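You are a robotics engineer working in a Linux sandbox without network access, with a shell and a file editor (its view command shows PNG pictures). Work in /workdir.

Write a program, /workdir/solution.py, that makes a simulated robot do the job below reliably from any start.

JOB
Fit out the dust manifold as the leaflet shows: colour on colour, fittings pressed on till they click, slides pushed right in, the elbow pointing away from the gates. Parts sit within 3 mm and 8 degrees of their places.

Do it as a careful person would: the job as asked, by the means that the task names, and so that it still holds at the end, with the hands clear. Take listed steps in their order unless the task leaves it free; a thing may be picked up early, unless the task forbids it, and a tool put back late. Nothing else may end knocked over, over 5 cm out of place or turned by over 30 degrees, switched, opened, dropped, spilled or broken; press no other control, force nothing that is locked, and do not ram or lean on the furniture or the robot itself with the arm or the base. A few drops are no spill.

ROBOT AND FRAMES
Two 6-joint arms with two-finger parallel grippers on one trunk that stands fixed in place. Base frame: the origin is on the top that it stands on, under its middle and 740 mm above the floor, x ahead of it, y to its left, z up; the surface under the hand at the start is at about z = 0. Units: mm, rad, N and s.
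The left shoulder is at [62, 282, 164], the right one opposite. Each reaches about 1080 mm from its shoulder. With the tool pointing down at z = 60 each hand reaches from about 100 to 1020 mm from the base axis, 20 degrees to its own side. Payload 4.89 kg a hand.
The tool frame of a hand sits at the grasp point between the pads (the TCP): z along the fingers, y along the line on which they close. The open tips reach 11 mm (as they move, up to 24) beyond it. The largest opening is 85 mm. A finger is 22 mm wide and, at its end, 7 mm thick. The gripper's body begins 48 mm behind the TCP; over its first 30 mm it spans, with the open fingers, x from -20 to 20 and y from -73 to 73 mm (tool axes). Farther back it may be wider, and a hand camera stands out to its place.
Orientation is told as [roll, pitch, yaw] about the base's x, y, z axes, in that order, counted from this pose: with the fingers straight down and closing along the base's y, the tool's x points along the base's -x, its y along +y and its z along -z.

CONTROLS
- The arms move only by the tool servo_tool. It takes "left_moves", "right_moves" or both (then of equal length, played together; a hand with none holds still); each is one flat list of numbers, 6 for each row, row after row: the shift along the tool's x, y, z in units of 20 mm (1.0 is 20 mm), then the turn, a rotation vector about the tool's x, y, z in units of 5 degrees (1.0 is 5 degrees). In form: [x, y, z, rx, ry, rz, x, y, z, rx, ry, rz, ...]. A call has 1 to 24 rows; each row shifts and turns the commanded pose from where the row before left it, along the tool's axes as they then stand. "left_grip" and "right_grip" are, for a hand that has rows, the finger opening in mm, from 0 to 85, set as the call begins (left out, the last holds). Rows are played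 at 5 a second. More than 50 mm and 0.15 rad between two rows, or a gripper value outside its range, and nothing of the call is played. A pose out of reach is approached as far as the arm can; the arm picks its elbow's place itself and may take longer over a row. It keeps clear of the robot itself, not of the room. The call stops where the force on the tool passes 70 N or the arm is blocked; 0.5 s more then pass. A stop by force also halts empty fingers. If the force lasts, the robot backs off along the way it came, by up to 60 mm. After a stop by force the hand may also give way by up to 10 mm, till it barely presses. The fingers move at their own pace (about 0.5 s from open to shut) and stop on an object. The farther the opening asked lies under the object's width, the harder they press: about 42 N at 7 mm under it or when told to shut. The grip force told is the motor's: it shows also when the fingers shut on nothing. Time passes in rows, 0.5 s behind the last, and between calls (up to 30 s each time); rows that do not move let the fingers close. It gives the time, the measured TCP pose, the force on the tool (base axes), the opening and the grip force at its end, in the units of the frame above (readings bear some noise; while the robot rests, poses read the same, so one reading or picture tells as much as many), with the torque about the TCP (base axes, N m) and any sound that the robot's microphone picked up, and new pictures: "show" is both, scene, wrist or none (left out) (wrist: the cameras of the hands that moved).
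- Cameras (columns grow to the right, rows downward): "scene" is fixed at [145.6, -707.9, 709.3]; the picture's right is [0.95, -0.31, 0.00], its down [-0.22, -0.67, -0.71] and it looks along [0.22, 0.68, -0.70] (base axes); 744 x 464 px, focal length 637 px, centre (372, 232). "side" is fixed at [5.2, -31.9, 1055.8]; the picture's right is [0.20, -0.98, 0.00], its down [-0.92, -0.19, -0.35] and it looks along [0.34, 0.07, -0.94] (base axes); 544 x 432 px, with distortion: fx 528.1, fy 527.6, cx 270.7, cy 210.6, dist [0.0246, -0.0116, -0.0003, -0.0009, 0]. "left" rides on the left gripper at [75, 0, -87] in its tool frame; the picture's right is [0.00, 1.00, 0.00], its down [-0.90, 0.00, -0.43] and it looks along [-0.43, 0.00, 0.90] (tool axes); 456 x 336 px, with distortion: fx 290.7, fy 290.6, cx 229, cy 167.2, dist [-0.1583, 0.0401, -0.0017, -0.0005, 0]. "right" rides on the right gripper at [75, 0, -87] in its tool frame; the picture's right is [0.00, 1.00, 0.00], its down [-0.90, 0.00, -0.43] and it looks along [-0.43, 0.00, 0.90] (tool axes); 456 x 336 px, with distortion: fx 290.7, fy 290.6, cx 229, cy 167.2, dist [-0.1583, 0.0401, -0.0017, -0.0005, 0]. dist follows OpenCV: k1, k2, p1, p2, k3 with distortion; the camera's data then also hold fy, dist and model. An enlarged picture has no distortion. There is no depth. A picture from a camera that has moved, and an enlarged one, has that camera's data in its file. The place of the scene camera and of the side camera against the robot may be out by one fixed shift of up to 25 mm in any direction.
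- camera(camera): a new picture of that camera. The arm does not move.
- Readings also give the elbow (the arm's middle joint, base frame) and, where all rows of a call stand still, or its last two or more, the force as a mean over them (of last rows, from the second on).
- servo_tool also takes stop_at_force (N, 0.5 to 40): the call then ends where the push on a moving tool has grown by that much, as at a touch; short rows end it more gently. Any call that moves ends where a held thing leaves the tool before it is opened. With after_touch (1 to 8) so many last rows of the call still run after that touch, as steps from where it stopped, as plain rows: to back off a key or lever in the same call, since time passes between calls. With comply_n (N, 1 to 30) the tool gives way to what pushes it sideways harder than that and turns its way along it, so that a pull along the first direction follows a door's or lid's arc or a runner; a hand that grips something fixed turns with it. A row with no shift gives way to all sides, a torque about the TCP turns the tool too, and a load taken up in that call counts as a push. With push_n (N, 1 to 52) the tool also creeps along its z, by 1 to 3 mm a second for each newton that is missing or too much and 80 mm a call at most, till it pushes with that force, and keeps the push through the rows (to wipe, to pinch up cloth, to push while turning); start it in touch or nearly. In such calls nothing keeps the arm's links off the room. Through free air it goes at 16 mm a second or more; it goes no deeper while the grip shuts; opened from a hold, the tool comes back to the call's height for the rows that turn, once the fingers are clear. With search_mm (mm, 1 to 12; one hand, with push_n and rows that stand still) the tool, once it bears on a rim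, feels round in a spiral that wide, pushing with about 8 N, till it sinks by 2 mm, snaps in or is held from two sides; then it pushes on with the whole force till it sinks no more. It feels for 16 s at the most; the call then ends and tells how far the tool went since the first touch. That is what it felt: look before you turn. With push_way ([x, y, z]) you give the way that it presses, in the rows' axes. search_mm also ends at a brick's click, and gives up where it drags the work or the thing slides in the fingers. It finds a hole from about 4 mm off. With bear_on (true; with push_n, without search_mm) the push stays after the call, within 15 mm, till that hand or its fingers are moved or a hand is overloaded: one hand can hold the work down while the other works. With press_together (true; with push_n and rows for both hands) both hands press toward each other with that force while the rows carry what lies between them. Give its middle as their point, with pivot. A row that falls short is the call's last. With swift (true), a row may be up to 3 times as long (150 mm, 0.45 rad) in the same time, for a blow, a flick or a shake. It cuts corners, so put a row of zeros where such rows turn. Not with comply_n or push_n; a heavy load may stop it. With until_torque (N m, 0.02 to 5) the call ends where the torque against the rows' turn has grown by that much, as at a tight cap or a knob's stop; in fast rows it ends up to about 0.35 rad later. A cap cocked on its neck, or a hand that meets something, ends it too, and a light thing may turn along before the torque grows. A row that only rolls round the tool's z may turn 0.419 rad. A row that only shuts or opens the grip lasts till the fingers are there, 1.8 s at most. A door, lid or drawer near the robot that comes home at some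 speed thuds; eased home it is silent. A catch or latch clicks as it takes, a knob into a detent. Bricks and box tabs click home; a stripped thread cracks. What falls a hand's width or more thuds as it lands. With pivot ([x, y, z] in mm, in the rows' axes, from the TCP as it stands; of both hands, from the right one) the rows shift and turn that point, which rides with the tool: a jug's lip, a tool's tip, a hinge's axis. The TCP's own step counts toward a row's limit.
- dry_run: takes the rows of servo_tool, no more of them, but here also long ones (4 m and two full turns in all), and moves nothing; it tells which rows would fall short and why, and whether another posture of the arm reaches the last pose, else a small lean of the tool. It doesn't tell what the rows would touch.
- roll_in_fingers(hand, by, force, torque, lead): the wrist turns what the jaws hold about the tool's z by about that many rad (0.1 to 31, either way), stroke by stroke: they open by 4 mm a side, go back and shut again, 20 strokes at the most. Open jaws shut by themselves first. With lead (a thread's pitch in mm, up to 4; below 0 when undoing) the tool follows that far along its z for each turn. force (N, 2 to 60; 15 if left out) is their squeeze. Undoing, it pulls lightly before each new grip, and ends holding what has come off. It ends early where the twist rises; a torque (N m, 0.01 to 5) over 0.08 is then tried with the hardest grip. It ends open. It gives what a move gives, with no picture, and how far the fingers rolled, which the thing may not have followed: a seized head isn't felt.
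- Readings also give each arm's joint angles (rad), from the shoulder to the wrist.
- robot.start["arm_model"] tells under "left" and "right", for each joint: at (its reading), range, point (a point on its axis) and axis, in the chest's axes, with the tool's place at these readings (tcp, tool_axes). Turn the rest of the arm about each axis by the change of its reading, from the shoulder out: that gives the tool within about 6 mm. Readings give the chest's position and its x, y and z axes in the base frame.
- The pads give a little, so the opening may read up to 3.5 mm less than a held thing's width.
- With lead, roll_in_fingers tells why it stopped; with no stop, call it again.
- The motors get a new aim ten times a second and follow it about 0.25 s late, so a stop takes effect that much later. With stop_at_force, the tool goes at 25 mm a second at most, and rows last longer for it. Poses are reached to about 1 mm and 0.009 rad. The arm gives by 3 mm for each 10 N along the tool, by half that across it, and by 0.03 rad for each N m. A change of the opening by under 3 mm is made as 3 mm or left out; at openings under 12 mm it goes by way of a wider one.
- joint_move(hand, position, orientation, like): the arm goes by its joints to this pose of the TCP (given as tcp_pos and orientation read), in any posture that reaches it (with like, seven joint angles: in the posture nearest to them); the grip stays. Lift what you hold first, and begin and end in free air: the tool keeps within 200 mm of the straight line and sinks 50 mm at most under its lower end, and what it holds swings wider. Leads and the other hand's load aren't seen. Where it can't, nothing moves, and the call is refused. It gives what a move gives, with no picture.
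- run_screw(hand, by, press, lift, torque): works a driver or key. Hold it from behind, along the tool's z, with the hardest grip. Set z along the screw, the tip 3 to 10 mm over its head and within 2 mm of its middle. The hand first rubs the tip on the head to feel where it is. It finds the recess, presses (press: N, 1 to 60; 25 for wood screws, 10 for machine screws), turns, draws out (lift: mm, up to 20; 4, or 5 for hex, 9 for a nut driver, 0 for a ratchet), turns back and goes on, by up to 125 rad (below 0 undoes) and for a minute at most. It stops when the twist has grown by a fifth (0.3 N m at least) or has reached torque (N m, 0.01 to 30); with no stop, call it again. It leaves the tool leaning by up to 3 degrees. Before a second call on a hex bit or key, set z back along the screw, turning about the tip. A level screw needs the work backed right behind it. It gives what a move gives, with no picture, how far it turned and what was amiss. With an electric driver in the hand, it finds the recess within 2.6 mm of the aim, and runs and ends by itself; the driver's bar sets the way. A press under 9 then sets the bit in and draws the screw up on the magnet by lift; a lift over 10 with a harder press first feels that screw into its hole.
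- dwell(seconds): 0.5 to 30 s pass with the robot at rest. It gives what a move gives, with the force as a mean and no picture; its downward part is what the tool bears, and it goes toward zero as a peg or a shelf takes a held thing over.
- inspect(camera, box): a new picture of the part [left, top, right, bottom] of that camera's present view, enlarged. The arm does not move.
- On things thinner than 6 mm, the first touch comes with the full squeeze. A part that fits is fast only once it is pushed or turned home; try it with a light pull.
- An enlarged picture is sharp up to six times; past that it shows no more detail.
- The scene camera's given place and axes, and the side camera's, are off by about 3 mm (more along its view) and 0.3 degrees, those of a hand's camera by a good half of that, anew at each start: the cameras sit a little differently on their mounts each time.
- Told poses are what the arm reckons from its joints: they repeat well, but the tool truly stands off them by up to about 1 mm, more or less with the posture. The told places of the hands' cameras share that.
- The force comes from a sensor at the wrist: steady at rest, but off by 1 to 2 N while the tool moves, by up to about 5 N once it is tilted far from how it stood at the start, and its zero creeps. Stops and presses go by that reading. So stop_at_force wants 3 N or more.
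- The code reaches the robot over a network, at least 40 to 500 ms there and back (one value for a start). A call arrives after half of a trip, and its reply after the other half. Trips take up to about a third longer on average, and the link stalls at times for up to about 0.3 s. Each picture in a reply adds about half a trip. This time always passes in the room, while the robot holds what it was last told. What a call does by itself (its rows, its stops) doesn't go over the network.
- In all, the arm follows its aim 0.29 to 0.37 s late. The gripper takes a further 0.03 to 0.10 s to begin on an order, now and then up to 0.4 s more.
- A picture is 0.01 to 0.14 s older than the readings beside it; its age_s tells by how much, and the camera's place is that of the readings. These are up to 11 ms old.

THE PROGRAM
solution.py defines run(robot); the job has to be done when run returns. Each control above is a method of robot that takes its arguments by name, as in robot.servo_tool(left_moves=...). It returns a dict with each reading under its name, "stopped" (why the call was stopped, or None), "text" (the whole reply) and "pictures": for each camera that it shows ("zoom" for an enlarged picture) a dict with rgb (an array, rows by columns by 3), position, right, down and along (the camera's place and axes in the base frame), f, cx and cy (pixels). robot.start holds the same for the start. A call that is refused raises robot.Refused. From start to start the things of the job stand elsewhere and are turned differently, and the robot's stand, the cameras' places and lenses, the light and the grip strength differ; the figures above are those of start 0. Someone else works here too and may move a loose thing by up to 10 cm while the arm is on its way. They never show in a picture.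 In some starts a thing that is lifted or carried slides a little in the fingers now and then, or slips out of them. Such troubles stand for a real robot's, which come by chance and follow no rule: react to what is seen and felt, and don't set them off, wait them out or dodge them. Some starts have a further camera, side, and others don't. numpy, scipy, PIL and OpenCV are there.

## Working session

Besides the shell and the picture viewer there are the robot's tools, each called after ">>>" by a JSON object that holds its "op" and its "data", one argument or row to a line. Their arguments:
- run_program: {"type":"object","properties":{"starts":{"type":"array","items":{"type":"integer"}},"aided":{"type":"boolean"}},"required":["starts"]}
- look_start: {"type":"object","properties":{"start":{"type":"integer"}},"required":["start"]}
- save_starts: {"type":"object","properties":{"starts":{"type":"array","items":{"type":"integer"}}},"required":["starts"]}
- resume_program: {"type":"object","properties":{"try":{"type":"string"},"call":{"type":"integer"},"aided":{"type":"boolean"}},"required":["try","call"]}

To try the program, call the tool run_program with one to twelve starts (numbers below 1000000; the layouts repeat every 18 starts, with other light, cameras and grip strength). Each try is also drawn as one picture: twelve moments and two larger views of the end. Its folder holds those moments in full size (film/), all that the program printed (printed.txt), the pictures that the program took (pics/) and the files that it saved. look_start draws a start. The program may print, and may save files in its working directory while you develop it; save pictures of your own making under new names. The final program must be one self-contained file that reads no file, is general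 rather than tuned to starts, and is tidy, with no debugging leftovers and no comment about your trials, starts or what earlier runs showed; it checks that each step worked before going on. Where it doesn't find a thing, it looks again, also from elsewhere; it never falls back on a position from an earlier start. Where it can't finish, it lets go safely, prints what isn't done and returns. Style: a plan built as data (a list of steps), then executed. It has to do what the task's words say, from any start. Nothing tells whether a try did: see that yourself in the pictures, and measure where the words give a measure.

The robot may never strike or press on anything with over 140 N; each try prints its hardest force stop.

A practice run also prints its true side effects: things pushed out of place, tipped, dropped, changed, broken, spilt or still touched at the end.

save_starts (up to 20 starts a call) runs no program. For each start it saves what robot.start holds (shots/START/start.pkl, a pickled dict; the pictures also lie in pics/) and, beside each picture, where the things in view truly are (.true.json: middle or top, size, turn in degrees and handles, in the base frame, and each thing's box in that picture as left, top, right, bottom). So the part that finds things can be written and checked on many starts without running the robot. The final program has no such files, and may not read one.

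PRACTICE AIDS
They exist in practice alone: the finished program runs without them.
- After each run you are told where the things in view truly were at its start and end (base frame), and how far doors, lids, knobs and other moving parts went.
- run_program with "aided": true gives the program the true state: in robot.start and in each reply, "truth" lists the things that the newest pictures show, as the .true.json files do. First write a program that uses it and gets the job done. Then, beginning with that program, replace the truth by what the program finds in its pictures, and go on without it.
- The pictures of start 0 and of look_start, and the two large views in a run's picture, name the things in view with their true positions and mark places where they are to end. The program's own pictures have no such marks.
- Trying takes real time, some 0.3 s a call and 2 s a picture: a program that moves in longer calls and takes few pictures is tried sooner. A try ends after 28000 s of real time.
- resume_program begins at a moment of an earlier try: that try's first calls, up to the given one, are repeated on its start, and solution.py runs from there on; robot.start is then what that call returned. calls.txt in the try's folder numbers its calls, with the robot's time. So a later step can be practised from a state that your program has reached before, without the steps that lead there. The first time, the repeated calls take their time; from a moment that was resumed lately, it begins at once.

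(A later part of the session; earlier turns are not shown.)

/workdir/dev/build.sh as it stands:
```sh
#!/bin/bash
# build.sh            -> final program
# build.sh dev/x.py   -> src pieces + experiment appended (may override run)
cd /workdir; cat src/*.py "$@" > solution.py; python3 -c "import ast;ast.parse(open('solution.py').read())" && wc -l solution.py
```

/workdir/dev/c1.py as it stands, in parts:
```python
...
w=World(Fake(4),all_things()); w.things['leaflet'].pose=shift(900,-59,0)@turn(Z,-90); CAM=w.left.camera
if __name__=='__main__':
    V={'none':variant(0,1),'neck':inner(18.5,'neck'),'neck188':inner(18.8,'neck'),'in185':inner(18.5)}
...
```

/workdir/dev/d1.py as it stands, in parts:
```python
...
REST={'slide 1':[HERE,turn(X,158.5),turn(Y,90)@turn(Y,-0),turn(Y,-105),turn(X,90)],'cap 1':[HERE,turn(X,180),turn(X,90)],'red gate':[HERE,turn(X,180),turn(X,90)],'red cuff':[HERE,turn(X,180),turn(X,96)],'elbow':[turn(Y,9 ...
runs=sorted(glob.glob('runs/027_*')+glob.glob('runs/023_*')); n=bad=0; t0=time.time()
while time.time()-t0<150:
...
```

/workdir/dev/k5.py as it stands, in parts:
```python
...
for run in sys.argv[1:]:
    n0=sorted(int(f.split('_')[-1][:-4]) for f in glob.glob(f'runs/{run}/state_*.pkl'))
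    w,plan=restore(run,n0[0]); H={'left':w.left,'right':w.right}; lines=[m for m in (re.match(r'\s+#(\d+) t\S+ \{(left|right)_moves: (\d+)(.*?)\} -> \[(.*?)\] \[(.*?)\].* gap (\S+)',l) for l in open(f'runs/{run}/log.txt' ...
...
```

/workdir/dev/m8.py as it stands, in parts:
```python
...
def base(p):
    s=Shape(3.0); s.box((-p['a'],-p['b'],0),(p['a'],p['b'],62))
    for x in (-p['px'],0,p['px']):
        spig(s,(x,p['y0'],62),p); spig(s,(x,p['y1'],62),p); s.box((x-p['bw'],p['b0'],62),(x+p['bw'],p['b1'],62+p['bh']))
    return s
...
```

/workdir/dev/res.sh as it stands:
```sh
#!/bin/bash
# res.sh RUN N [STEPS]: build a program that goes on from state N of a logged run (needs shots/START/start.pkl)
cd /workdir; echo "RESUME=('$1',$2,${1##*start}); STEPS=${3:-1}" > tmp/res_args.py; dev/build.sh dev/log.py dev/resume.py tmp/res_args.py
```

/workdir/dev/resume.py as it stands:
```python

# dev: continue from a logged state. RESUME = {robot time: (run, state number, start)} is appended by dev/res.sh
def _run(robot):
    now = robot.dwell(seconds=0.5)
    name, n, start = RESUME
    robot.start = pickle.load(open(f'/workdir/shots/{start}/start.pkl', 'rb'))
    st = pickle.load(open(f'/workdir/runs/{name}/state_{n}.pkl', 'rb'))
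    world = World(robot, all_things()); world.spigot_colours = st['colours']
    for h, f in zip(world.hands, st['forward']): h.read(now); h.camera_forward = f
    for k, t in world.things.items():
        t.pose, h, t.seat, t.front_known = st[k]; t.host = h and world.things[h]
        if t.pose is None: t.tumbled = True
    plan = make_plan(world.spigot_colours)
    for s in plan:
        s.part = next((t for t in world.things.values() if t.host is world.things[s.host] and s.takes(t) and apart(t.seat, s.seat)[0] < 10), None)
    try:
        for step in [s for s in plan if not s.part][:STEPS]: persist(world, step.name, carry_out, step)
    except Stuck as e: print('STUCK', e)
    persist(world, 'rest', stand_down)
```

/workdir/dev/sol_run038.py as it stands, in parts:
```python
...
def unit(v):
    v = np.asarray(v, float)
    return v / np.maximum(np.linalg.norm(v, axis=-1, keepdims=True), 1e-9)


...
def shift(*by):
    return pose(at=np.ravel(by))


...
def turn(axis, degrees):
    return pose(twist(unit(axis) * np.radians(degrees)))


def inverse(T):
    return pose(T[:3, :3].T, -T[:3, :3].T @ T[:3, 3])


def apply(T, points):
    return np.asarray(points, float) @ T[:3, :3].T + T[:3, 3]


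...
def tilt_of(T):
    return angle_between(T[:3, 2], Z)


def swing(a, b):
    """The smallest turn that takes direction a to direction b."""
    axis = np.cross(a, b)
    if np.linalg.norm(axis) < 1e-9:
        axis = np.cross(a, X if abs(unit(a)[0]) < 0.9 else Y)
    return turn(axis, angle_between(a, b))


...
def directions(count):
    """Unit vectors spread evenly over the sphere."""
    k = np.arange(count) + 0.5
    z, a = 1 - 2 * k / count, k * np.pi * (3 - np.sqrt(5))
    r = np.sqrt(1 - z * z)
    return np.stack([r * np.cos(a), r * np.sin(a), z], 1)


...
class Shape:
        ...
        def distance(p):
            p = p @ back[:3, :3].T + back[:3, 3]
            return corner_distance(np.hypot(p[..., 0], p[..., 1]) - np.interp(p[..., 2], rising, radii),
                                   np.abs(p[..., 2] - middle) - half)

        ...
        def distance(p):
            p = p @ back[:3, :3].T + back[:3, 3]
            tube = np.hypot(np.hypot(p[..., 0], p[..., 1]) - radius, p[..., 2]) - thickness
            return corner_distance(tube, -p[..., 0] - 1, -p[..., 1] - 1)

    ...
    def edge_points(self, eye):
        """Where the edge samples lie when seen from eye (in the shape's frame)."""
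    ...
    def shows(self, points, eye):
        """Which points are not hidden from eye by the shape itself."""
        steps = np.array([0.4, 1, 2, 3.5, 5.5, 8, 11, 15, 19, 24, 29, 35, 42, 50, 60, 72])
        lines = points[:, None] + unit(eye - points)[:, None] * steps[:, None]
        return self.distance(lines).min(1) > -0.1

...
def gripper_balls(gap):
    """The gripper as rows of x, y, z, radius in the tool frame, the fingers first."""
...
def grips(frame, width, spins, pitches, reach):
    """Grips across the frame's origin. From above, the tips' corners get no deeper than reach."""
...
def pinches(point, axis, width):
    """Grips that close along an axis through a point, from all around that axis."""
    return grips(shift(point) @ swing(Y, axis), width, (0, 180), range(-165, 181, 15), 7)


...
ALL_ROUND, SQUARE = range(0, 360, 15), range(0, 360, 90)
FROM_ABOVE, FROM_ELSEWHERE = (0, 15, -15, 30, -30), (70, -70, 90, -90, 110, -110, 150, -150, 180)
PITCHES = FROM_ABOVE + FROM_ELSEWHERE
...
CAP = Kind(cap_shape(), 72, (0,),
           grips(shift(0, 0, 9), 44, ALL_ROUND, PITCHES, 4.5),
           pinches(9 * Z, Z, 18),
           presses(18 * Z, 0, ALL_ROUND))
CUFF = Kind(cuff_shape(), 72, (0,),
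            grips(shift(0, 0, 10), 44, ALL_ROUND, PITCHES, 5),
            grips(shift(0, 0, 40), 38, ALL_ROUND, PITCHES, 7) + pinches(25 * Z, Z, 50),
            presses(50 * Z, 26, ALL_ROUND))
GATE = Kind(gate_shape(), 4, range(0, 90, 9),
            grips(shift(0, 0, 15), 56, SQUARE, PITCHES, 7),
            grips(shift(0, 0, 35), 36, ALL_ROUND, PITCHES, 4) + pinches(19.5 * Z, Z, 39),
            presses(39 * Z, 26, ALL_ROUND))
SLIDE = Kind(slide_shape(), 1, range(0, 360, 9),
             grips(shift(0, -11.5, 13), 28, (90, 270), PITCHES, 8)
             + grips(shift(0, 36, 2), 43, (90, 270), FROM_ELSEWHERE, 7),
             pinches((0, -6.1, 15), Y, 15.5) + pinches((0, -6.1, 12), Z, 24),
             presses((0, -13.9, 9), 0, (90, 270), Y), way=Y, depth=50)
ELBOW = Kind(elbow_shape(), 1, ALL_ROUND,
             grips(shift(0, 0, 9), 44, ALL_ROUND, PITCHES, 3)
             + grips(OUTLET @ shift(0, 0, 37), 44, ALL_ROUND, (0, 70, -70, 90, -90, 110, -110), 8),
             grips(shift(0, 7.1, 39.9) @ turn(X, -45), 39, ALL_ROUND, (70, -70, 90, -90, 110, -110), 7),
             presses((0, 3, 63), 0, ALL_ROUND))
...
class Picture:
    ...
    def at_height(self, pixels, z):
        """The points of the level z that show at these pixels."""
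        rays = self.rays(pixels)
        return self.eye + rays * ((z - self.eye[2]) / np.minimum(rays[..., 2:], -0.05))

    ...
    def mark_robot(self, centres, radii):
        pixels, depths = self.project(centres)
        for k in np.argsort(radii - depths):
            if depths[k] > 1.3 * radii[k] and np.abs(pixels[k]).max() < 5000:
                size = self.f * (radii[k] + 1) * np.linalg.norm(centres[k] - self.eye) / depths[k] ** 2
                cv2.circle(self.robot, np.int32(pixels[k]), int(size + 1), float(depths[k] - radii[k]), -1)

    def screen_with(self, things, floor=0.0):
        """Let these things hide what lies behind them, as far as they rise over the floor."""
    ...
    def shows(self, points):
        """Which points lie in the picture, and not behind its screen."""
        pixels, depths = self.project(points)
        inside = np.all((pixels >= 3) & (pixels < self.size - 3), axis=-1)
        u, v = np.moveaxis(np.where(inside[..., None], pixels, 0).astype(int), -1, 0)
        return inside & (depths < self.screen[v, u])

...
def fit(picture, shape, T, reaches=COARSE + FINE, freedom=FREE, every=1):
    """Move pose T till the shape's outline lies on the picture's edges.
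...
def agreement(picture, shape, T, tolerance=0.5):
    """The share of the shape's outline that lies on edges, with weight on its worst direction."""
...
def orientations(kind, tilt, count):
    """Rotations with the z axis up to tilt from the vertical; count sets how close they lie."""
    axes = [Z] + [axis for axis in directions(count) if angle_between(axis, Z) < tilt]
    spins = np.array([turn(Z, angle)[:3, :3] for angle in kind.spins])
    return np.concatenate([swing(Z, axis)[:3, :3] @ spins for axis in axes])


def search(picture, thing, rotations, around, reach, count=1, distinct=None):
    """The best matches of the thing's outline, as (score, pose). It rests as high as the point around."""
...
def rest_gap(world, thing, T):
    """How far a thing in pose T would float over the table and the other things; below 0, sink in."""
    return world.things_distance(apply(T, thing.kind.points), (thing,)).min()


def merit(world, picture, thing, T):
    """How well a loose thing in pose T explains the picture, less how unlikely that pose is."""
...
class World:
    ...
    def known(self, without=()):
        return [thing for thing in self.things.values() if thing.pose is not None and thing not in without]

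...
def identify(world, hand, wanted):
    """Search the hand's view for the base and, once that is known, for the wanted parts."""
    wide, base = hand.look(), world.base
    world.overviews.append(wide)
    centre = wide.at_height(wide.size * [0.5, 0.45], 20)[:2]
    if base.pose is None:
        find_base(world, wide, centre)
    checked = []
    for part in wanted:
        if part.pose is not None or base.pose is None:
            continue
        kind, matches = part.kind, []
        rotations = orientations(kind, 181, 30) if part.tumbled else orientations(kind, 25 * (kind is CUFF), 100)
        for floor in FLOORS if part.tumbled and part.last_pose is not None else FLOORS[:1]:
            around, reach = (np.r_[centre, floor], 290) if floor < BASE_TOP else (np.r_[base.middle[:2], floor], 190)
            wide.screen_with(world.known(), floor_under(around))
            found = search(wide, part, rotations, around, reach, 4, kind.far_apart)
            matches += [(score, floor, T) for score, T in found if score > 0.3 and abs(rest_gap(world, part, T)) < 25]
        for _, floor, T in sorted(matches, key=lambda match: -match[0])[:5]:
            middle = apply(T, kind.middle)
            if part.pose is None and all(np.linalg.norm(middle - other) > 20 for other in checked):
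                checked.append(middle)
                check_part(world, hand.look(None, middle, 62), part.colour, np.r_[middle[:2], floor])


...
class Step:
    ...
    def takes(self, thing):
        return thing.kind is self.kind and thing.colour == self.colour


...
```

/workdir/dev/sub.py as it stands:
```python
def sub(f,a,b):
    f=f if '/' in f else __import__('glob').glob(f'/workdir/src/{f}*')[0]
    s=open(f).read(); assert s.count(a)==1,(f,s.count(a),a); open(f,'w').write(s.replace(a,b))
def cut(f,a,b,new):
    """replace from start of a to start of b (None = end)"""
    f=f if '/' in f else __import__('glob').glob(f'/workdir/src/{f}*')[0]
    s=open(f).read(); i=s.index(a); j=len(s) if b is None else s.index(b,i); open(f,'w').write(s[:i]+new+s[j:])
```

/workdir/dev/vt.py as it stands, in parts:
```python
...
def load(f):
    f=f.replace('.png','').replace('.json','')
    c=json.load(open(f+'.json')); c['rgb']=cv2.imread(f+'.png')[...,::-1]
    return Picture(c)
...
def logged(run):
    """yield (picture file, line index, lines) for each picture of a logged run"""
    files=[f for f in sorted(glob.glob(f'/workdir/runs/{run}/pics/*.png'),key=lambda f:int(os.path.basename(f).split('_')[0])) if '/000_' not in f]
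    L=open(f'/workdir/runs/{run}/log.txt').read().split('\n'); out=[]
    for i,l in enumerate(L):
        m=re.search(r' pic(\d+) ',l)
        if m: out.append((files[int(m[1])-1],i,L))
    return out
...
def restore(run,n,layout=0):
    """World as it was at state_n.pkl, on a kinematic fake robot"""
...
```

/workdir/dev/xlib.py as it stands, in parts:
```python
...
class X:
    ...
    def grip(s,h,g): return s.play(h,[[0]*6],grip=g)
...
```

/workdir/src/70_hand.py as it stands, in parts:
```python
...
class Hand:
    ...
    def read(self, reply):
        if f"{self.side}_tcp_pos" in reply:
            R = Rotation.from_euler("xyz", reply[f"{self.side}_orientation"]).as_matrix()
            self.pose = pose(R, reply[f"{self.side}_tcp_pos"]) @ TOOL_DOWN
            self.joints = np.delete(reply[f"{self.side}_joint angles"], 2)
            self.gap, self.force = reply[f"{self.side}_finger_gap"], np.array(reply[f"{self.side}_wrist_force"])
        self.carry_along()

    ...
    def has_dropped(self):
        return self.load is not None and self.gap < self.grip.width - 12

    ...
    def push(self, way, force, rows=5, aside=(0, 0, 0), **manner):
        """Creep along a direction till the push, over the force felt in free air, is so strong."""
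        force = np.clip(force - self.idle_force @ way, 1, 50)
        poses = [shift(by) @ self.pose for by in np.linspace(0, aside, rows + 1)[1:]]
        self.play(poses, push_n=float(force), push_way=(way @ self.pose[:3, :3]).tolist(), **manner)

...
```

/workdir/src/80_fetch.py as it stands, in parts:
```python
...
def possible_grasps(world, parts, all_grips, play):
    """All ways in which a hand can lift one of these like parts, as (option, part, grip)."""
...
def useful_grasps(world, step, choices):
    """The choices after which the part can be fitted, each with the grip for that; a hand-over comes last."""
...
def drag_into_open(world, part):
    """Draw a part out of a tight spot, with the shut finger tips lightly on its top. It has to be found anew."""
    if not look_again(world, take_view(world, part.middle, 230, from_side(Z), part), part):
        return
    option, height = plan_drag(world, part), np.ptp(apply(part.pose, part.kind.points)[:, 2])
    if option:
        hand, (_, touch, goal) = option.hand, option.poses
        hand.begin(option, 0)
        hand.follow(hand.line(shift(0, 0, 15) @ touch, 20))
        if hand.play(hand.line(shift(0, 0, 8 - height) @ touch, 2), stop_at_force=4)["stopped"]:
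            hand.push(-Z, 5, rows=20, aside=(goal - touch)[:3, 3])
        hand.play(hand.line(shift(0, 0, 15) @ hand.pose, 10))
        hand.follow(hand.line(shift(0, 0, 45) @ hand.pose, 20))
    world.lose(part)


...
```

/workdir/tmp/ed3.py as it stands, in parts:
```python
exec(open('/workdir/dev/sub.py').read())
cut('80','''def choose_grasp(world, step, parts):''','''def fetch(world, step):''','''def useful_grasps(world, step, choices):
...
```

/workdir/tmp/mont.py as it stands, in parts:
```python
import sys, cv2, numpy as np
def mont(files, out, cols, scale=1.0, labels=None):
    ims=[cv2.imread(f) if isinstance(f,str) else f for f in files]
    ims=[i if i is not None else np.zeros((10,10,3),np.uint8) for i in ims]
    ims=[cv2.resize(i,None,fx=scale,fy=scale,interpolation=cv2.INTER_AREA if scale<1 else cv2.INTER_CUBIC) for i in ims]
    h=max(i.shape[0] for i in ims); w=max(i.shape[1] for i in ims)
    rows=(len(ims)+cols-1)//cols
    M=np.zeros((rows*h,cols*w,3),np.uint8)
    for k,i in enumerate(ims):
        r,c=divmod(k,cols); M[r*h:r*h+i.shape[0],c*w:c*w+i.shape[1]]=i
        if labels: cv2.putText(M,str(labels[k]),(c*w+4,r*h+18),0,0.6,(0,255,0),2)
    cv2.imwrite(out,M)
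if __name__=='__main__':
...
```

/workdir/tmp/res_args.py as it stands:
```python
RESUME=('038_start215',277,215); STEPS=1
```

```bash
cd /workdir && cat > dev/d2.py <<'EOF'
import sys; sys.path.insert(0,'dev')
from vt import *
import vt; vt.board_share=lambda w,T:0
from scipy.spatial import ConvexHull
np.set_printoptions(suppress=True,precision=2)
def stable(kind):
    """resting orientations with rough shares, from the hull and the solid's centre of mass"""
    g=kind.middle+np.mgrid[-45:46:1.,-45:46:1.,-45:46:1.].reshape(3,-1).T; c=g[kind.shape.distance(g)<0].mean(0)
    P=np.vstack([kind.shape.edge_points(1000*v) for v in directions(40)]); P=P[ConvexHull(P).vertices]-c
    out=[]
    for d in directions(400):
        for step in np.r_[[0.06]*40,[0.02]*30,[0.004]*30]:
            p=P[np.argmax(P@d)]; d=unit(d-step*unit(p-(p@d)*d))
        key=np.array([np.hypot(*d[:2]),0,d[2]]) if kind.round else np.array([abs(d[0]),d[1],d[2]]) if kind is not GATE else np.array([*np.sort(abs(d[:2])),d[2]])
        for o in out:
            if np.linalg.norm(o[0]-key)<0.1: o[1]+=1; break
        else: out.append([key,1])
    return [(swing(unit(k),-Z) if k[2]<0.999 else turn(X,180),k,n/400) for k,n in sorted(out,key=lambda o:-o[1]) if n>3]
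KINDS={'slide':SLIDE,'cap':CAP,'cuff':CUFF,'gate':GATE,'elbow':ELBOW}
if __name__=='__main__':
    S={n:stable(k) for n,k in KINDS.items()}; pickle.dump(S,open('tmp/stable.pkl','wb'))
    for n in S:
        for R,k,p in S[n]: print(n,k,p,round(tilt_of(R)))
EOF
python3 dev/d2.py; grep -h -A12 "slipped out" runs/0{16,17,19,23,27}_*/log.txt | grep -E "slipped" | sed 's/.*the //' | sort | uniq -c | head -3; for f in runs/0{16,17,19,23,27}_*/log.txt; do awk '/slipped out/{n=$0; sub(/.*: the /,"",n); sub(/ slipped.*/,"",n); want=1} want&&/choose_grasp/{print n, "|", last; want=0} /recognise/&&/ 0\.[5-9][0-9] /{last=$0}' $f; done | sed 's/> recognise: //; s/yaw [^ ]* //' | cut -c1-90
```

```text
slide [ 0.  0. -1.] 0.375 0
slide [0.   0.36 0.93] 0.28 159
slide [0.92 0.   0.39] 0.2175 113
slide [ 0. -1. -0.] 0.075 90
slide [ 0.87 -0.5   0.03] 0.0325 92
cap [0. 0. 1.] 0.4125 180
cap [1. 0. 0.] 0.3225 90
cap [ 0.  0. -1.] 0.265 0
cuff [0.99 0.   0.14] 0.78 98
cuff [ 0.  0. -1.] 0.14 0
cuff [0. 0. 1.] 0.08 180
gate [0. 1. 0.] 0.3875 90
gate [ 0.  0. -1.] 0.265 0
gate [0. 0. 1.] 0.2025 180
gate [0.   0.74 0.67] 0.1325 132
elbow [ 0.98 -0.13  0.15] 0.7125 99
elbow [ 0.  0. -1.] 0.0675 0
elbow [0. 1. 0.] 0.0575 90
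elbow [ 0.07  0.75 -0.66] 0.0425 49
elbow [ 0.07 -0.77  0.64] 0.02 130
elbow [ 0.99  0.11 -0.1 ] 0.0175 84
elbow [ 1.   -0.03  0.03] 0.0175 91
elbow [ 0.73  0.51 -0.46] 0.0175 63
elbow [ 0.2   0.74 -0.64] 0.015 50
elbow [ 0.44  0.67 -0.59] 0.01 54
elbow [ 0.9   0.32 -0.3 ] 0.01 73
     18 fingers
yellow gate |  yellow gate 0.78 [464.3 189.9   9. ] tilt 0.2 (0.4s)
red cuff |  red cuff 0.60 [397.4  73.6  21.2] tilt 96.0 (0.2s)
elbow |  elbow 0.73 [ 543.2 -344.4   51.5] tilt 152.9 (0.8s)
elbow |  elbow 0.68 [ 370.9 -307.7   32.3] tilt 89.3 (1.0s)
red cuff |  red cuff 0.65 [358.4 243.7   8.7] tilt 0.4 (0.5s)
blue gate |  blue gate 0.66 [260.3 166.5  38.3] tilt 179.7 (0.4s)
slide 1 |  slide 1 0.73 [ 260.9 -191.5    2.6] tilt 0.6 (0.5s)
slide 3 |  slide 3 0.62 [ 229.9 -221.7    6.2] tilt 24.3 (0.5s)
blue gate |  blue gate 0.77 [200.8 131.4   7.7] tilt 10.7 (0.4s)
red gate |  red gate 0.82 [381.8 161.4   5.3] tilt 10.1 (0.5s)
slide 2 |  slide 2 0.87 [ 286.1 -228.9    7.8] tilt 0.1 (0.4s)
blue gate |  blue gate 0.79 [150.  177.6   7.7] tilt 10.1 (0.4s)
yellow gate |  yellow gate 0.67 [388.  136.9   8.2] tilt 11.7 (0.4s)
blue cuff |  blue cuff 0.58 [279.6 265.8   8.6] tilt 0.2 (0.4s)
elbow |  elbow 0.59 [ 335.8 -183.6   61.1] tilt 97.4 (0.6s)
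yellow gate |  yellow gate 0.82 [367.8 285.2   9.5] tilt 0.0 (0.4s)
blue gate |  blue gate 0.58 [207.7 145.5  39.2] tilt 179.8 (0.4s)
```

```bash
cd /workdir && cat > dev/d3.py <<'EOF'
import sys; sys.path.insert(0,'dev')
from d2 import *
S=pickle.load(open('tmp/stable.pkl','rb')); rng=np.random.default_rng(1); N=int(sys.argv[1])
runs=sorted(glob.glob('runs/027_*'))
def setup(n,R):
    while True:
        run=rng.choice(runs); St=sorted(int(f.split('_')[-1][:-4]) for f in glob.glob(run+'/state_*.pkl'))
        k={'cap':0,'elbow':2,'gate':3,'slide':6,'cuff':9}[n]+(rng.integers(3) if n in('gate','slide','cuff') else 0)
        for s in St:
            w,plan=restore(os.path.basename(run),s)
            if sum(t.host is not None for t in w.things.values())==k: break
        step=plan[k]; part=next((t for t in w.things.values() if step.takes(t) and not t.host),None)
        if not part or w.base.pose is None: continue
        for _ in range(50):
            T=turn(Z,rng.uniform(0,360))@R; T=shift(rng.uniform(220,440),rng.uniform(-420,400),-apply(T,part.kind.points)[:,2].min())@T
            if min(t.distance(apply(T,part.kind.points)).min() for t in w.known((part,)))>30:
                part.pose=T; return w,step,part
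if __name__=='__main__':
  for n in sys.argv[2:]:
    for R,k,p in S[n]:
        if p<0.03: continue
        res=''; t0=time.process_time()
        for _ in range(N):
            w,step,part=setup(n,R)
            for spare,(g,play) in enumerate(itertools.product((step.kind.grips,step.kind.spare_grips),(13,5))):
                c=sorted(possible_grasps(w,[part],g,play),key=lambda c:c[0].cost)
                if c: break
            u=next(useful_grasps(w,step,c),None) if c else None
            res+=('-' if not c else 'x' if not u else 'D' if u[0][2] is u[1] else 'H')+("'" if c and spare>1 else '')+' '
        print(n,k,p,round(tilt_of(R)),res,f'{(time.process_time()-t0)/N:.1f}s',flush=True)
EOF
export OMP_NUM_THREADS=1 OPENBLAS_NUM_THREADS=1; timeout 550 python3 dev/d3.py 8 slide gate elbow > tmp/d3a.txt & timeout 550 python3 dev/d3.py 6 cap cuff > tmp/d3b.txt; wait; cat tmp/d3a.txt tmp/d3b.txt
```

```text
slide [ 0.  0. -1.] 0.375 0 D D D D D D D D  0.2s
slide [0.   0.36 0.93] 0.28 159 x - x x x x x x  0.2s
slide [0.92 0.   0.39] 0.2175 113 x' x' x' x' x' x' x' x'  0.4s
slide [ 0. -1. -0.] 0.075 90 H H H H H H H H  0.2s
slide [ 0.87 -0.5   0.03] 0.0325 92 H H' H H x' H' H x'  0.9s
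gate [0. 1. 0.] 0.3875 90 H H D H H D H D  0.2s
gate [ 0.  0. -1.] 0.265 0 D D D D D D D D  0.1s
gate [0. 0. 1.] 0.2025 180 H H H H H H H H  0.2s
gate [0.   0.74 0.67] 0.1325 132 H H H H H H H H  0.2s
elbow [ 0.98 -0.13  0.15] 0.7125 99 H H H H H H H H  0.7s
elbow [ 0.  0. -1.] 0.0675 0 D D D D D D D D  0.5s
elbow [0. 1. 0.] 0.0575 90 D D D H H D H H  0.7s
elbow [ 0.07  0.75 -0.66] 0.0425 49 D D D D D D D D  0.6s
cap [0. 0. 1.] 0.4125 180 - H - H H H  3.7s
cap [1. 0. 0.] 0.3225 90 D H H H H D  0.7s
cap [ 0.  0. -1.] 0.265 0 D D D D D D  0.5s
cuff [0.99 0.   0.14] 0.78 98 D H D H H D  0.7s
cuff [ 0.  0. -1.] 0.14 0 D D D D D D  0.7s
cuff [0. 0. 1.] 0.08 180 H H H H H H  0.8s
```

```bash
cd /workdir && grep -h "_grip: 0.0}" runs/027_*/log.txt | sed 's/.* gap //' | awk '{print int($1*2)/2}' | sort -n | uniq -c | tr '\n' ' '; grep -h -B1 -A1 "slipped out" runs/027_*/log.txt | grep -o "gap [0-9.]*" | tr '\n' ' '; sed -n '/def closes_freely/,/^$/p' src/20_parts.py
```

```text
      3 0       3 27.5      35 28       1 38.5       1 39      11 43      46 43.5      28 44      15 55.5      28 56 gap 18.1 gap 56.8 gap 0.0 gap 57.8 gap 0.0 gap 57.8 gap 3.9 gap 52.4 gap 29.6 gap 0.0 gap 0.7 gap 41.4 gap 0.0 gap 0.0 gap 18.0 gap 56.4 gap 0.0 gap 56.4     def closes_freely(self, grip):
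        balls = gripper_balls(grip.width + 4)
        return np.min(self.shape.distance(apply(grip.pose, balls[:, :3]), filled=True) - balls[:, 3]) > 1
```

```bash
cd /workdir && python3 - <<'EOF'
exec(open('/workdir/dev/sub.py').read())
sub('20','''             + grips(shift(0, 36, 2), 43, (90, 270), FROM_ELSEWHERE, 7),
             pinches((0, -6.1, 15), Y, 15.5) + pinches((0, -6.1, 12), Z, 24),
''','''             + grips(shift(0, 36, 2), 43, (90, 270), FROM_ELSEWHERE, 7)
             + grips(shift(0, 22, 2), 43, (90, 270), (150, -150, 165, -165), 5),
             pinches((0, -6.1, 15), Y, 15.5) + pinches((0, -6.1, 12), Z, 24) + pinches((0, 30, 1.9), Z, 3.8),
''')
sub('20','''           grips(shift(0, 0, 9), 44, ALL_ROUND, PITCHES, 4.5),
''','''           grips(shift(0, 0, 9), 44, ALL_ROUND, PITCHES[:-1], 4.5) + grips(shift(0, 0, 6), 44, ALL_ROUND, (180,), 7),
''')
sub('70','self.gap < self.grip.width - 12','self.gap < max(self.grip.width - 12, 1.5)')
sub('80','''            hand.push(-Z, 5, rows=20, aside=(goal - touch)[:3, 3])
''','''            hand.push(-Z, 6, rows=14)
            hand.push(-Z, 6, rows=24, aside=(goal - touch)[:3, 3])
''')
sub('20',"(150, -150, 165, -165), 5)","(150, -150, 165, -165), 7)")
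EOF
export OMP_NUM_THREADS=1 OPENBLAS_NUM_THREADS=1; timeout 550 python3 dev/d3.py 12 slide > tmp/d3a.txt & timeout 550 python3 dev/d3.py 8 cap > tmp/d3b.txt; wait; cat tmp/d3a.txt tmp/d3b.txt; grep -n "gripped anew" -A14 runs/040_start215/log.txt | head -24 | cut -c1-150
```

```text
slide [ 0.  0. -1.] 0.375 0 D D D D D D D D D D D D  0.2s
slide [0.   0.36 0.93] 0.28 159 H H H H H H H H H H H H  0.2s
slide [0.92 0.   0.39] 0.2175 113 H' H' H' H' H' H' H' H' H' H' H' H'  0.4s
slide [ 0. -1. -0.] 0.075 90 H H H H H H H H H H H H  0.2s
slide [ 0.87 -0.5   0.03] 0.0325 92 H' H' H H H' H' H H' x H' H' H'  0.4s
cap [0. 0. 1.] 0.4125 180 - H - H H H H H  3.1s
cap [1. 0. 0.] 0.3225 90 H D H H H H H H  0.7s
cap [ 0.  0. -1.] 0.265 0 D D D D D D D D  0.6s
310:blue gate's slide: the part has to be gripped anew
311-   #122 t800.9 {seconds: 1.5} -> [459.9, -479.9, 103.1] [0.0, -0.007, -2.1] F[0.2, -0.1, 0.1] gap 42.1 
312-   #123 t804.2 {right_moves: 5, stop_at_force: 15} -> [459.7, -480.0, 162.8] [0.0, -0.007, -2.1] F[-0.1, -0.2, -0.6] gap 42.1 
313-== STEP blue gate's slide
314-   #124 t806.1 {right_moves: 4} -> [450.6, -475.7, 296.4] [0.004, 0.264, -2.44] F[0.1, -0.1, 0.5] gap 42.1 
315-   #125 pic75 camera {'camera': 'right'} 
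316-   #126 pic76 inspect {'camera': 'right', 'box': [319, 75, 456, 176]} 
317- > recognise: slide 2 0.09 [ 643.  -637.    25.5] yaw 97.4 tilt 69.8 (0.4s)
318- > recognise: cap 2 -0.07 [ 670.6 -637.3   15.9] yaw 6.7 tilt 25.4 (0.2s)
319- > recognise: elbow 0.15 [ 696.3 -667.4   23.5] yaw 79.2 tilt 34.6 (0.6s)
320-   #127 pic77 inspect {'camera': 'right', 'box': [317, 60, 456, 163]} 
321- > recognise: slide 2 0.07 [ 633.2 -625.4   60.3] yaw -102.8 tilt 71.7 (0.4s)
322- > recognise: cap 2 -0.22 [ 664.2 -610.    10.5] yaw 1.5 tilt 6.3 (0.2s)
323- > recognise: elbow 0.14 [ 697.4 -644.    20.7] yaw 79.7 tilt 33.8 (0.7s)
324-   #128 pic78 inspect {'camera': 'right', 'box': [266, 0, 411, 107]} 
--
537:blue gate's slide: the part has to be gripped anew
538-   #210 t1027.1 {seconds: 1.5} -> [459.7, -479.6, 102.9] [-0.002, 0.0, -2.094] F[0.6, -0.6, -0.4] gap 41.0 
539-   #211 t1030.4 {right_moves: 6, stop_at_force: 15} -> [459.4, -479.8, 162.6] [-0.002, 0.0, -2.094] F[0.5, -0.3, -0.7] gap 41.0 
540-== STEP blue gate's slide
541-   #212 t1032.3 {right_moves: 4} -> [451.7, -474.1, 296.5] [0.005, 0.262, -2.44] F[0.7, -0.6, 0.3] gap 41.0 
542-   #213 pic125 camera {'camera': 'right'} 
543-   #214 pic126 inspect {'camera': 'right', 'box': [274, 0, 419, 106]} 
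544- > recognise: slide 2 0.12 [ 641.3 -483.4   40. ] yaw 12.5 tilt 111.9 (0.4s)
```

```bash
cd /workdir && cat > dev/d4.py <<'EOF'
import sys; sys.path.insert(0,'dev')
from h1 import *
np.set_printoptions(suppress=True,precision=2)
w,plan=restore('038_start215',277,215); part=w.things['slide 2']; part.tumbled=True
CAM=w.left.camera; ims=[]
for f,i,L in logged('040_start215'):
    if 'zoom' in f: continue
    n=int(re.search(r'#(\d+)',L[i])[1])
    true=np.array([438,-210,10]) if n<86 else np.array([475,-455,10]) if n>120 else None
    if true is None: continue
    p=load(f); tool=p.camera@inverse(CAM); b=gripper_balls(41); p.mark_robot(apply(tool,b[:,:3]),b[:,3]); p.screen_with(w.known(),0)
    if not p.shows(true[None]+10*Z)[0]: continue
    centre=p.at_height(p.size*[.5,.45],20)[:2]; out=[]
    for count in (30,60,120):
        t=time.process_time(); found=search(p,part,orientations(SLIDE,181,count),np.r_[centre,6],290,8,SLIDE.far_apart)
        rank=[k for k,(s,T) in enumerate(found) if np.linalg.norm((apply(T,SLIDE.middle)-true)[:2])<25]
        out.append((count,rank[:1],[round(float(found[k][0]),2) for k in rank[:1]],round(float(found[0][0]),2),round(time.process_time()-t,1)))
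    print(n,f[-14:],out); ims.append(f)
print(' '.join(ims))
EOF
export OMP_NUM_THREADS=1 OPENBLAS_NUM_THREADS=1; python3 dev/d4.py > tmp/d4.txt; head -n -1 tmp/d4.txt; python3 tmp/mont.py tmp/a.png 3 1 $(tail -1 tmp/d4.txt | cut -d' ' -f1-6)
```

```text
10 s/331_left.png [(30, [7], [0.48], 0.55, 2.9), (60, [0], [0.6], 0.6, 4.6), (120, [1], [0.58], 0.6, 9.8)]
28 s/350_left.png [(30, [0], [0.52], 0.52, 2.4), (60, [0], [0.54], 0.54, 5.1), (120, [2], [0.56], 0.57, 10.3)]
71 /396_right.png [(30, [], [], 0.68, 1.8), (60, [], [], 0.56, 3.5), (120, [], [], 0.68, 7.8)]
77 /403_right.png [(30, [3], [0.48], 0.58, 2.1), (60, [0], [0.61], 0.61, 4.1), (120, [], [], 0.64, 8.5)]
126 /454_right.png [(30, [6], [0.61], 0.63, 3.8), (60, [0], [0.62], 0.62, 7.3), (120, [6], [0.62], 0.66, 15.6)]
138 /467_right.png [(30, [3], [0.49], 0.54, 3.7), (60, [2], [0.52], 0.55, 6.9), (120, [0], [0.62], 0.62, 14.1)]
148 /478_right.png [(30, [], [], 0.59, 1.8), (60, [], [], 0.64, 3.5), (120, [], [], 0.6, 7.0)]
162 /493_right.png [(30, [5], [0.49], 0.53, 2.9), (60, [1], [0.56], 0.56, 5.9), (120, [2], [0.56], 0.61, 11.7)]
184 /516_right.png [(30, [0], [0.66], 0.66, 3.4), (60, [0], [0.67], 0.67, 6.8), (120, [0], [0.67], 0.67, 14.1)]
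196 /528_right.png [(30, [1], [0.65], 0.73, 4.6), (60, [2], [0.66], 0.68, 9.1), (120, [3], [0.66], 0.71, 19.3)]
214 /547_right.png [(30, [3], [0.61], 0.63, 4.1), (60, [0], [0.63], 0.63, 8.0), (120, [5], [0.63], 0.66, 14.8)]
234 /568_right.png [(30, [5], [0.6], 0.63, 3.6), (60, [0], [0.61], 0.61, 7.2), (120, [5], [0.62], 0.66, 14.5)]
246 /580_right.png [(30, [4], [0.49], 0.53, 3.6), (60, [2], [0.53], 0.58, 7.5), (120, [0], [0.63], 0.63, 14.7)]
267 /602_right.png [(30, [], [], 0.54, 3.7), (60, [4], [0.54], 0.59, 7.5), (120, [0], [0.63], 0.63, 14.7)]
291 /627_right.png [(30, [2], [0.51], 0.53, 2.9), (60, [0], [0.56], 0.56, 5.9), (120, [2], [0.55], 0.61, 11.9)]
313 /650_right.png [(30, [7], [0.51], 0.6, 3.8), (60, [3], [0.56], 0.61, 7.7), (120, [7], [0.57], 0.64, 15.5)]
326 /664_right.png [(30, [2], [0.52], 0.53, 2.8), (60, [0], [0.56], 0.56, 5.5), (120, [1], [0.56], 0.63, 11.4)]
347 /685_right.png [(30, [7], [0.51], 0.62, 3.6), (60, [2], [0.57], 0.61, 7.4), (120, [], [], 0.65, 14.9)]
```

View /workdir/tmp/a.png

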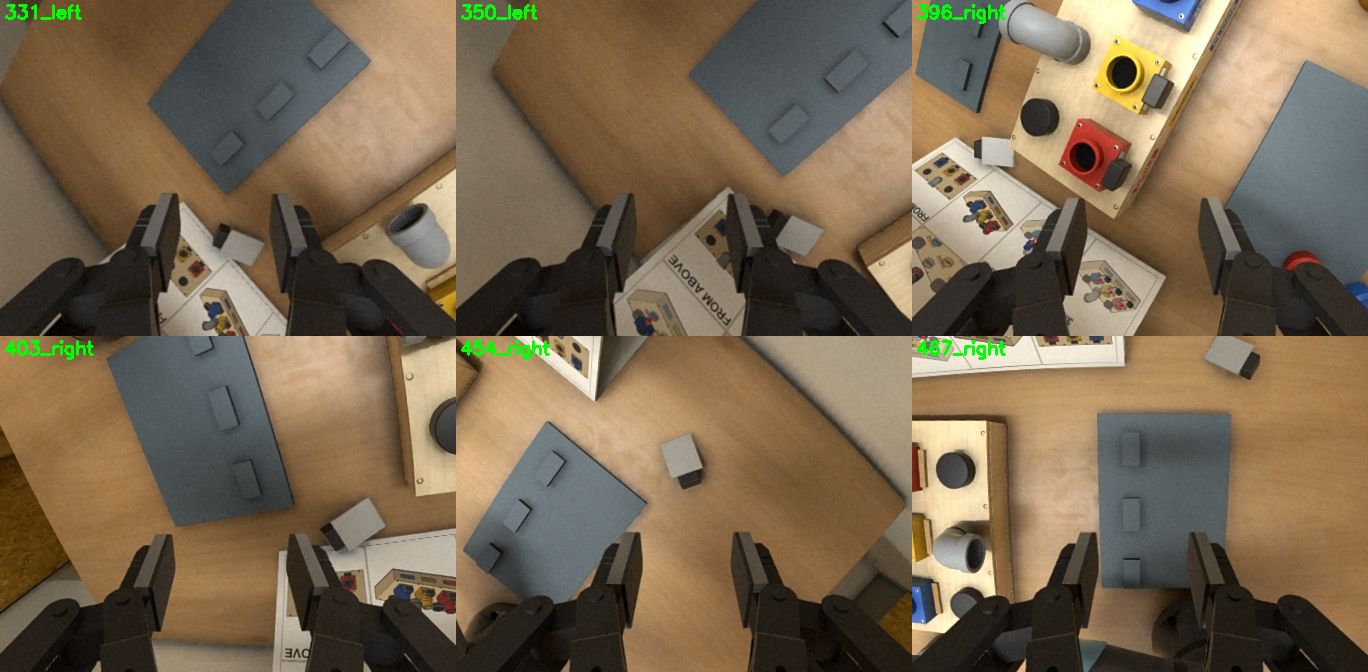

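```bash
cd /workdir && cat > dev/d5.py <<'EOF'
import sys; sys.path.insert(0,'dev')
from h1 import *
np.set_printoptions(suppress=True,precision=2)
w,plan=restore('038_start215',277,215); part=w.things['slide 2']; part.tumbled=True
CAM=w.left.camera; R=[]
for f,i,L in logged('040_start215'):
    if 'zoom' in f: continue
    n=int(re.search(r'#(\d+)',L[i])[1])
    true=np.array([438,-210,10]) if n<86 else np.array([475,-455,10]) if n>120 else None
    if true is None: continue
    p=load(f); tool=p.camera@inverse(CAM); b=gripper_balls(41); p.mark_robot(apply(tool,b[:,:3]),b[:,3]); p.screen_with(w.known(),0)
    if not p.shows(true[None]+10*Z)[0]: continue
    centre=p.at_height(p.size*[.5,.45],20)[:2]; out=[]
    for count in (int(sys.argv[1]),):
        found=search(p,part,orientations(SLIDE,181,count),np.r_[centre,6],290,14,SLIDE.far_apart)
        found=[(s,T) for s,T in found if abs(rest_gap(w,part,T))<25]
        ok=np.array([np.linalg.norm((apply(T,SLIDE.middle)-true)[:2])<25 for s,T in found])
        t=time.process_time(); F=[fit(p,SLIDE.shape,T,(5,3,2),every=2) for s,T in found]
        sc={'raw':[s for s,T in found],'agr':[agreement(p,SLIDE.shape,T,1.5) for T in F],'merit':[merit(w,p,part,T) for T in F],'agr0':[agreement(p,SLIDE.shape,T,3) for s,T in found]}
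        sc['sum']=np.add(sc['raw'],sc['agr']); sc['sum0']=np.add(sc['raw'],sc['agr0']);sc['summ']=np.add(sc['raw'],sc['merit'])
        print(n,{k:(int(np.argmax(ok[np.argsort(-np.array(v))])) if ok.any() else None) for k,v in sc.items()},round(time.process_time()-t,1))
EOF
export OMP_NUM_THREADS=1 OPENBLAS_NUM_THREADS=1; python3 dev/d5.py 30 > tmp/d5a.txt & python3 dev/d5.py 60 > tmp/d5b.txt; wait; paste tmp/d5a.txt tmp/d5b.txt | tr -d "'"
```

```text
10 {raw: 7, agr: 0, merit: 0, agr0: 0, sum: 1, sum0: 0, summ: 0} 0.2	10 {raw: 0, agr: 1, merit: 1, agr0: 1, sum: 1, sum0: 0, summ: 1} 0.2
28 {raw: 0, agr: 0, merit: 0, agr0: 0, sum: 0, sum0: 0, summ: 0} 0.2	28 {raw: 0, agr: 0, merit: 3, agr0: 0, sum: 0, sum0: 1, summ: 3} 0.2
71 {raw: 11, agr: 0, merit: 0, agr0: 0, sum: 1, sum0: 1, summ: 1} 0.2	71 {raw: None, agr: None, merit: None, agr0: None, sum: None, sum0: None, summ: None} 0.2
77 {raw: 3, agr: 0, merit: 0, agr0: 0, sum: 0, sum0: 0, summ: 0} 0.2	77 {raw: 0, agr: 0, merit: 0, agr0: 0, sum: 0, sum0: 1, summ: 0} 0.2
126 {raw: 6, agr: 0, merit: 0, agr0: 0, sum: 0, sum0: 0, summ: 0} 0.2	126 {raw: 0, agr: 0, merit: 0, agr0: 0, sum: 0, sum0: 0, summ: 0} 0.2
138 {raw: 3, agr: 0, merit: 0, agr0: 0, sum: 0, sum0: 0, summ: 0} 0.2	138 {raw: 2, agr: 0, merit: 0, agr0: 0, sum: 0, sum0: 0, summ: 0} 0.2
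148 {raw: None, agr: None, merit: None, agr0: None, sum: None, sum0: None, summ: None} 0.2	148 {raw: None, agr: None, merit: None, agr0: None, sum: None, sum0: None, summ: None} 0.2
162 {raw: 5, agr: 1, merit: 1, agr0: 0, sum: 1, sum0: 1, summ: 1} 0.2	162 {raw: 1, agr: 0, merit: 0, agr0: 0, sum: 0, sum0: 0, summ: 0} 0.2
184 {raw: 0, agr: 0, merit: 0, agr0: 0, sum: 0, sum0: 0, summ: 0} 0.2	184 {raw: 0, agr: 1, merit: 1, agr0: 0, sum: 0, sum0: 0, summ: 1} 0.2
196 {raw: 1, agr: 0, merit: 0, agr0: 0, sum: 1, sum0: 0, summ: 0} 0.2	196 {raw: 2, agr: 3, merit: 0, agr0: 0, sum: 1, sum0: 0, summ: 0} 0.2
214 {raw: 3, agr: 0, merit: 0, agr0: 0, sum: 0, sum0: 0, summ: 0} 0.2	214 {raw: 0, agr: 1, merit: 0, agr0: 0, sum: 0, sum0: 0, summ: 0} 0.2
234 {raw: 5, agr: 2, merit: 0, agr0: 0, sum: 0, sum0: 0, summ: 0} 0.2	234 {raw: 0, agr: 1, merit: 0, agr0: 0, sum: 0, sum0: 0, summ: 0} 0.2
246 {raw: 4, agr: 1, merit: 0, agr0: 1, sum: 1, sum0: 1, summ: 0} 0.2	246 {raw: 2, agr: 3, merit: 2, agr0: 5, sum: 4, sum0: 4, summ: 3} 0.3
267 {raw: 9, agr: 0, merit: 0, agr0: 0, sum: 0, sum0: 0, summ: 0} 0.2	267 {raw: 4, agr: 3, merit: 2, agr0: 3, sum: 2, sum0: 4, summ: 1} 0.2
291 {raw: 2, agr: 2, merit: 0, agr0: 0, sum: 2, sum0: 0, summ: 0} 0.2	291 {raw: 0, agr: 0, merit: 0, agr0: 0, sum: 0, sum0: 0, summ: 0} 0.2
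313 {raw: 7, agr: 3, merit: 4, agr0: 0, sum: 3, sum0: 2, summ: 4} 0.2	313 {raw: 3, agr: 0, merit: 0, agr0: 1, sum: 1, sum0: 1, summ: 0} 0.2
326 {raw: 2, agr: 3, merit: 0, agr0: 0, sum: 2, sum0: 0, summ: 0} 0.2	326 {raw: 0, agr: 0, merit: 0, agr0: 0, sum: 0, sum0: 0, summ: 0} 0.3
347 {raw: 7, agr: 3, merit: 4, agr0: 0, sum: 4, sum0: 2, summ: 4} 0.2	347 {raw: 2, agr: 0, merit: 0, agr0: 1, sum: 0, sum0: 0, summ: 0} 0.2
```

```bash
cd /workdir && cat > dev/d6.py <<'EOF'
import sys; sys.path.insert(0,'dev')
from h1 import *
from collections import defaultdict
np.set_printoptions(suppress=True,precision=2)
R=defaultdict(list); t0=time.time()
for run in sorted(os.path.basename(r) for r in glob.glob('runs/027_*')+glob.glob('runs/023_*'))[int(sys.argv[1])::2]:
    if time.time()-t0>420: break
    n0=min(int(f.split('_')[-1][:-4]) for f in glob.glob(f'runs/{run}/state_*.pkl')); w,plan=restore(run,n0); CAM=w.left.camera
    for f,i,L in logged(run):
        n=int(re.search(r'#(\d+)',L[i])[1])
        if 'zoom' in f or n>n0 or n<8: continue
        p=load(f); tool=p.camera@inverse(CAM); b=gripper_balls(85); p.mark_robot(apply(tool,b[:,:3]),b[:,3])
        centre=p.at_height(p.size*[.5,.45],20)[:2]
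        for name in ('slide 1','cap 1','elbow','red gate','red cuff'):
            part=w.things[name]; kind=part.kind; true=part.middle
            p.screen=p.robot
            if p.shows(apply(part.pose,kind.points)).mean()<0.9 or np.abs(true[:2]-centre).max()>270: continue
            p.screen_with(w.known((part,)),0)
            if p.shows(apply(part.pose,kind.points)).mean()<0.8: continue
            for tumbled in (True,) if kind is ELBOW else (False,True):
                rot=orientations(kind,181,30) if tumbled else orientations(kind,25*(kind is CUFF),100)
                found=search(p,part,rot,np.r_[centre,6],290,14,kind.far_apart)
                keep=[(k,s,T) for k,(s,T) in enumerate(found) if s>0.3 and abs(rest_gap(w,part,T))<25]
                ok=lambda T:np.linalg.norm((apply(T,kind.middle)-true)[:2])<25
                a=[ok(T) for k,s,T in keep if k<4]; b=[ok(T) for k,s,T in sorted(keep,key=lambda m:-agreement(p,kind.shape,m[2],3))][:5]
                R[name,tumbled].append((a.index(True) if any(a) else 9,b.index(True) if any(b) else 9,len(a),len(b)))
pickle.dump(dict(R),open(f'tmp/d6_{sys.argv[1]}.pkl','wb'))
EOF
export OMP_NUM_THREADS=1 OPENBLAS_NUM_THREADS=1; python3 dev/d6.py 0 & python3 dev/d6.py 1; wait; python3 - <<'EOF'
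import pickle,numpy as np
A,B=(pickle.load(open(f'tmp/d6_{k}.pkl','rb')) for k in (0,1))
for k in A:
    a=np.array(A[k]+B.get(k,[])); print(k,len(a),'old',np.bincount(a[:,0],minlength=10)[[0,1,2,3,4,9]],'new',np.bincount(a[:,1],minlength=10)[[0,1,2,3,4,9]],a[:,2:].mean(0).round(1))
EOF
```

```text
('red gate', False) 70 old [70  0  0  0  0  0] new [70  0  0  0  0  0] [1.1 1.1]
('red gate', True) 70 old [70  0  0  0  0  0] new [70  0  0  0  0  0] [2.2 2.2]
('slide 1', False) 36 old [36  0  0  0  0  0] new [36  0  0  0  0  0] [3.6 4.2]
('slide 1', True) 36 old [26  4  2  0  0  4] new [35  1  0  0  0  0] [4. 5.]
('elbow', True) 30 old [24  2  1  1  0  2] new [26  1  1  0  0  2] [3.6 4.1]
('red cuff', False) 23 old [23  0  0  0  0  0] new [23  0  0  0  0  0] [1. 1.]
('red cuff', True) 23 old [22  1  0  0  0  0] new [22  1  0  0  0  0] [1.1 1.1]
('cap 1', False) 18 old [18  0  0  0  0  0] new [18  0  0  0  0  0] [1.2 1.2]
('cap 1', True) 18 old [18  0  0  0  0  0] new [18  0  0  0  0  0] [3.8 4.7]
```

```bash
cd /workdir && python3 - <<'EOF'
exec(open('/workdir/dev/sub.py').read())
sub('75','''            found = search(wide, part, rotations, around, reach, 4, kind.far_apart)
            matches += [(score, floor, T) for score, T in found if score > 0.3 and abs(rest_gap(world, part, T)) < 25]
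''','''            matches += [(agreement(wide, kind.shape, T, 3), floor, T)
                        for score, T in search(wide, part, rotations, around, reach, 14, kind.far_apart)
                        if score > 0.3 and abs(rest_gap(world, part, T)) < 25]
''')
EOF
dev/res.sh 038_start215 277 1; cat > dev/brief.sh <<'EOF'
#!/bin/bash
awk '!/^   #/ && !/plan_meeting: none/ && !(/recognise/ && !/ 0\.[5-9][0-9] | 0\.4[6-9] /)' /workdir/runs/$1/log.txt | cut -c1-140
EOF
chmod +x dev/brief.sh
```

```text
2117 solution.py
```

>>> {"op": "resume_program", "data": {
  "try": "038_start215",
  "call": 277
}}

```text
start 215: the program ran to its end; ended at 855 s after 143 calls; force stops 0; side effects: none; picture: runs/041_start215/film.png
truly, at the start (base frame, mm): manifold base middle [244.0, -51.0, 37.0], turned 177.0 degrees; gate slide middle [187.0, -315.0, 29.0], turned -90.0 degrees; gate slide middle [276.0, -254.0, 17.0], turned -92.0 degrees; gate slide middle [399.0, -288.0, 22.0], turned 94.0 degrees; red blast gate middle [294.0, 144.0, 29.0], turned 44.0 degrees; red hose cuff middle [355.0, 245.0, 34.0], turned -2.0 degrees; yellow blast gate middle [388.0, 134.0, 27.0], turned -4.0 degrees; yellow hose cuff middle [56.0, 166.0, 25.0], turned 130.0 degrees; blue blast gate middle [184.0, 148.0, 29.0], turned -7.0 degrees; blue hose cuff middle [357.0, 326.0, 30.0], turned -117.0 degrees; outlet elbow middle [407.0, -444.0, 27.0], turned -2.0 degrees; blanking cap middle [205.0, -396.0, 18.0], turned -122.0 degrees; blanking cap middle [275.0, -405.0, 18.0], turned -90.0 degrees; leaflet middle [559.0, -97.0, 133.0], turned -90.0 degrees; gate board middle [275.0, 220.0, 5.0], turned -90.0 degrees; slide board middle [275.0, -360.0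, 9.0], turned -90.0 degrees
truly, at the end (base frame, mm): manifold base middle [243.0, -51.0, 37.0], turned 177.0 degrees; gate slide middle [246.0, -5.0, 90.0], turned 177.0 degrees; gate slide middle [335.0, -9.0, 90.0], turned 177.0 degrees; gate slide middle [156.0, 0.0, 90.0], turned 177.0 degrees; red blast gate middle [335.0, -19.0, 82.0], turned 177.0 degrees; red hose cuff middle [355.0, 245.0, 34.0], turned -2.0 degrees; yellow blast gate middle [245.0, -15.0, 82.0], turned 177.0 degrees; yellow hose cuff middle [56.0, 166.0, 25.0], turned 130.0 degrees; blue blast gate middle [155.0, -11.0, 82.0], turned 177.0 degrees; blue hose cuff middle [357.0, 326.0, 30.0], turned -117.0 degrees; outlet elbow middle [241.0, -109.0, 96.0], turned 178.0 degrees; blanking cap middle [151.0, -95.0, 71.0], turned -90.0 degrees; blanking cap middle [331.0, -103.0, 71.0], turned -34.0 degrees; slide board middle [275.0, -360.0, 9.0], turned -90.0 degrees
blue gate's slide: the fingers could not get round the slide 2
```

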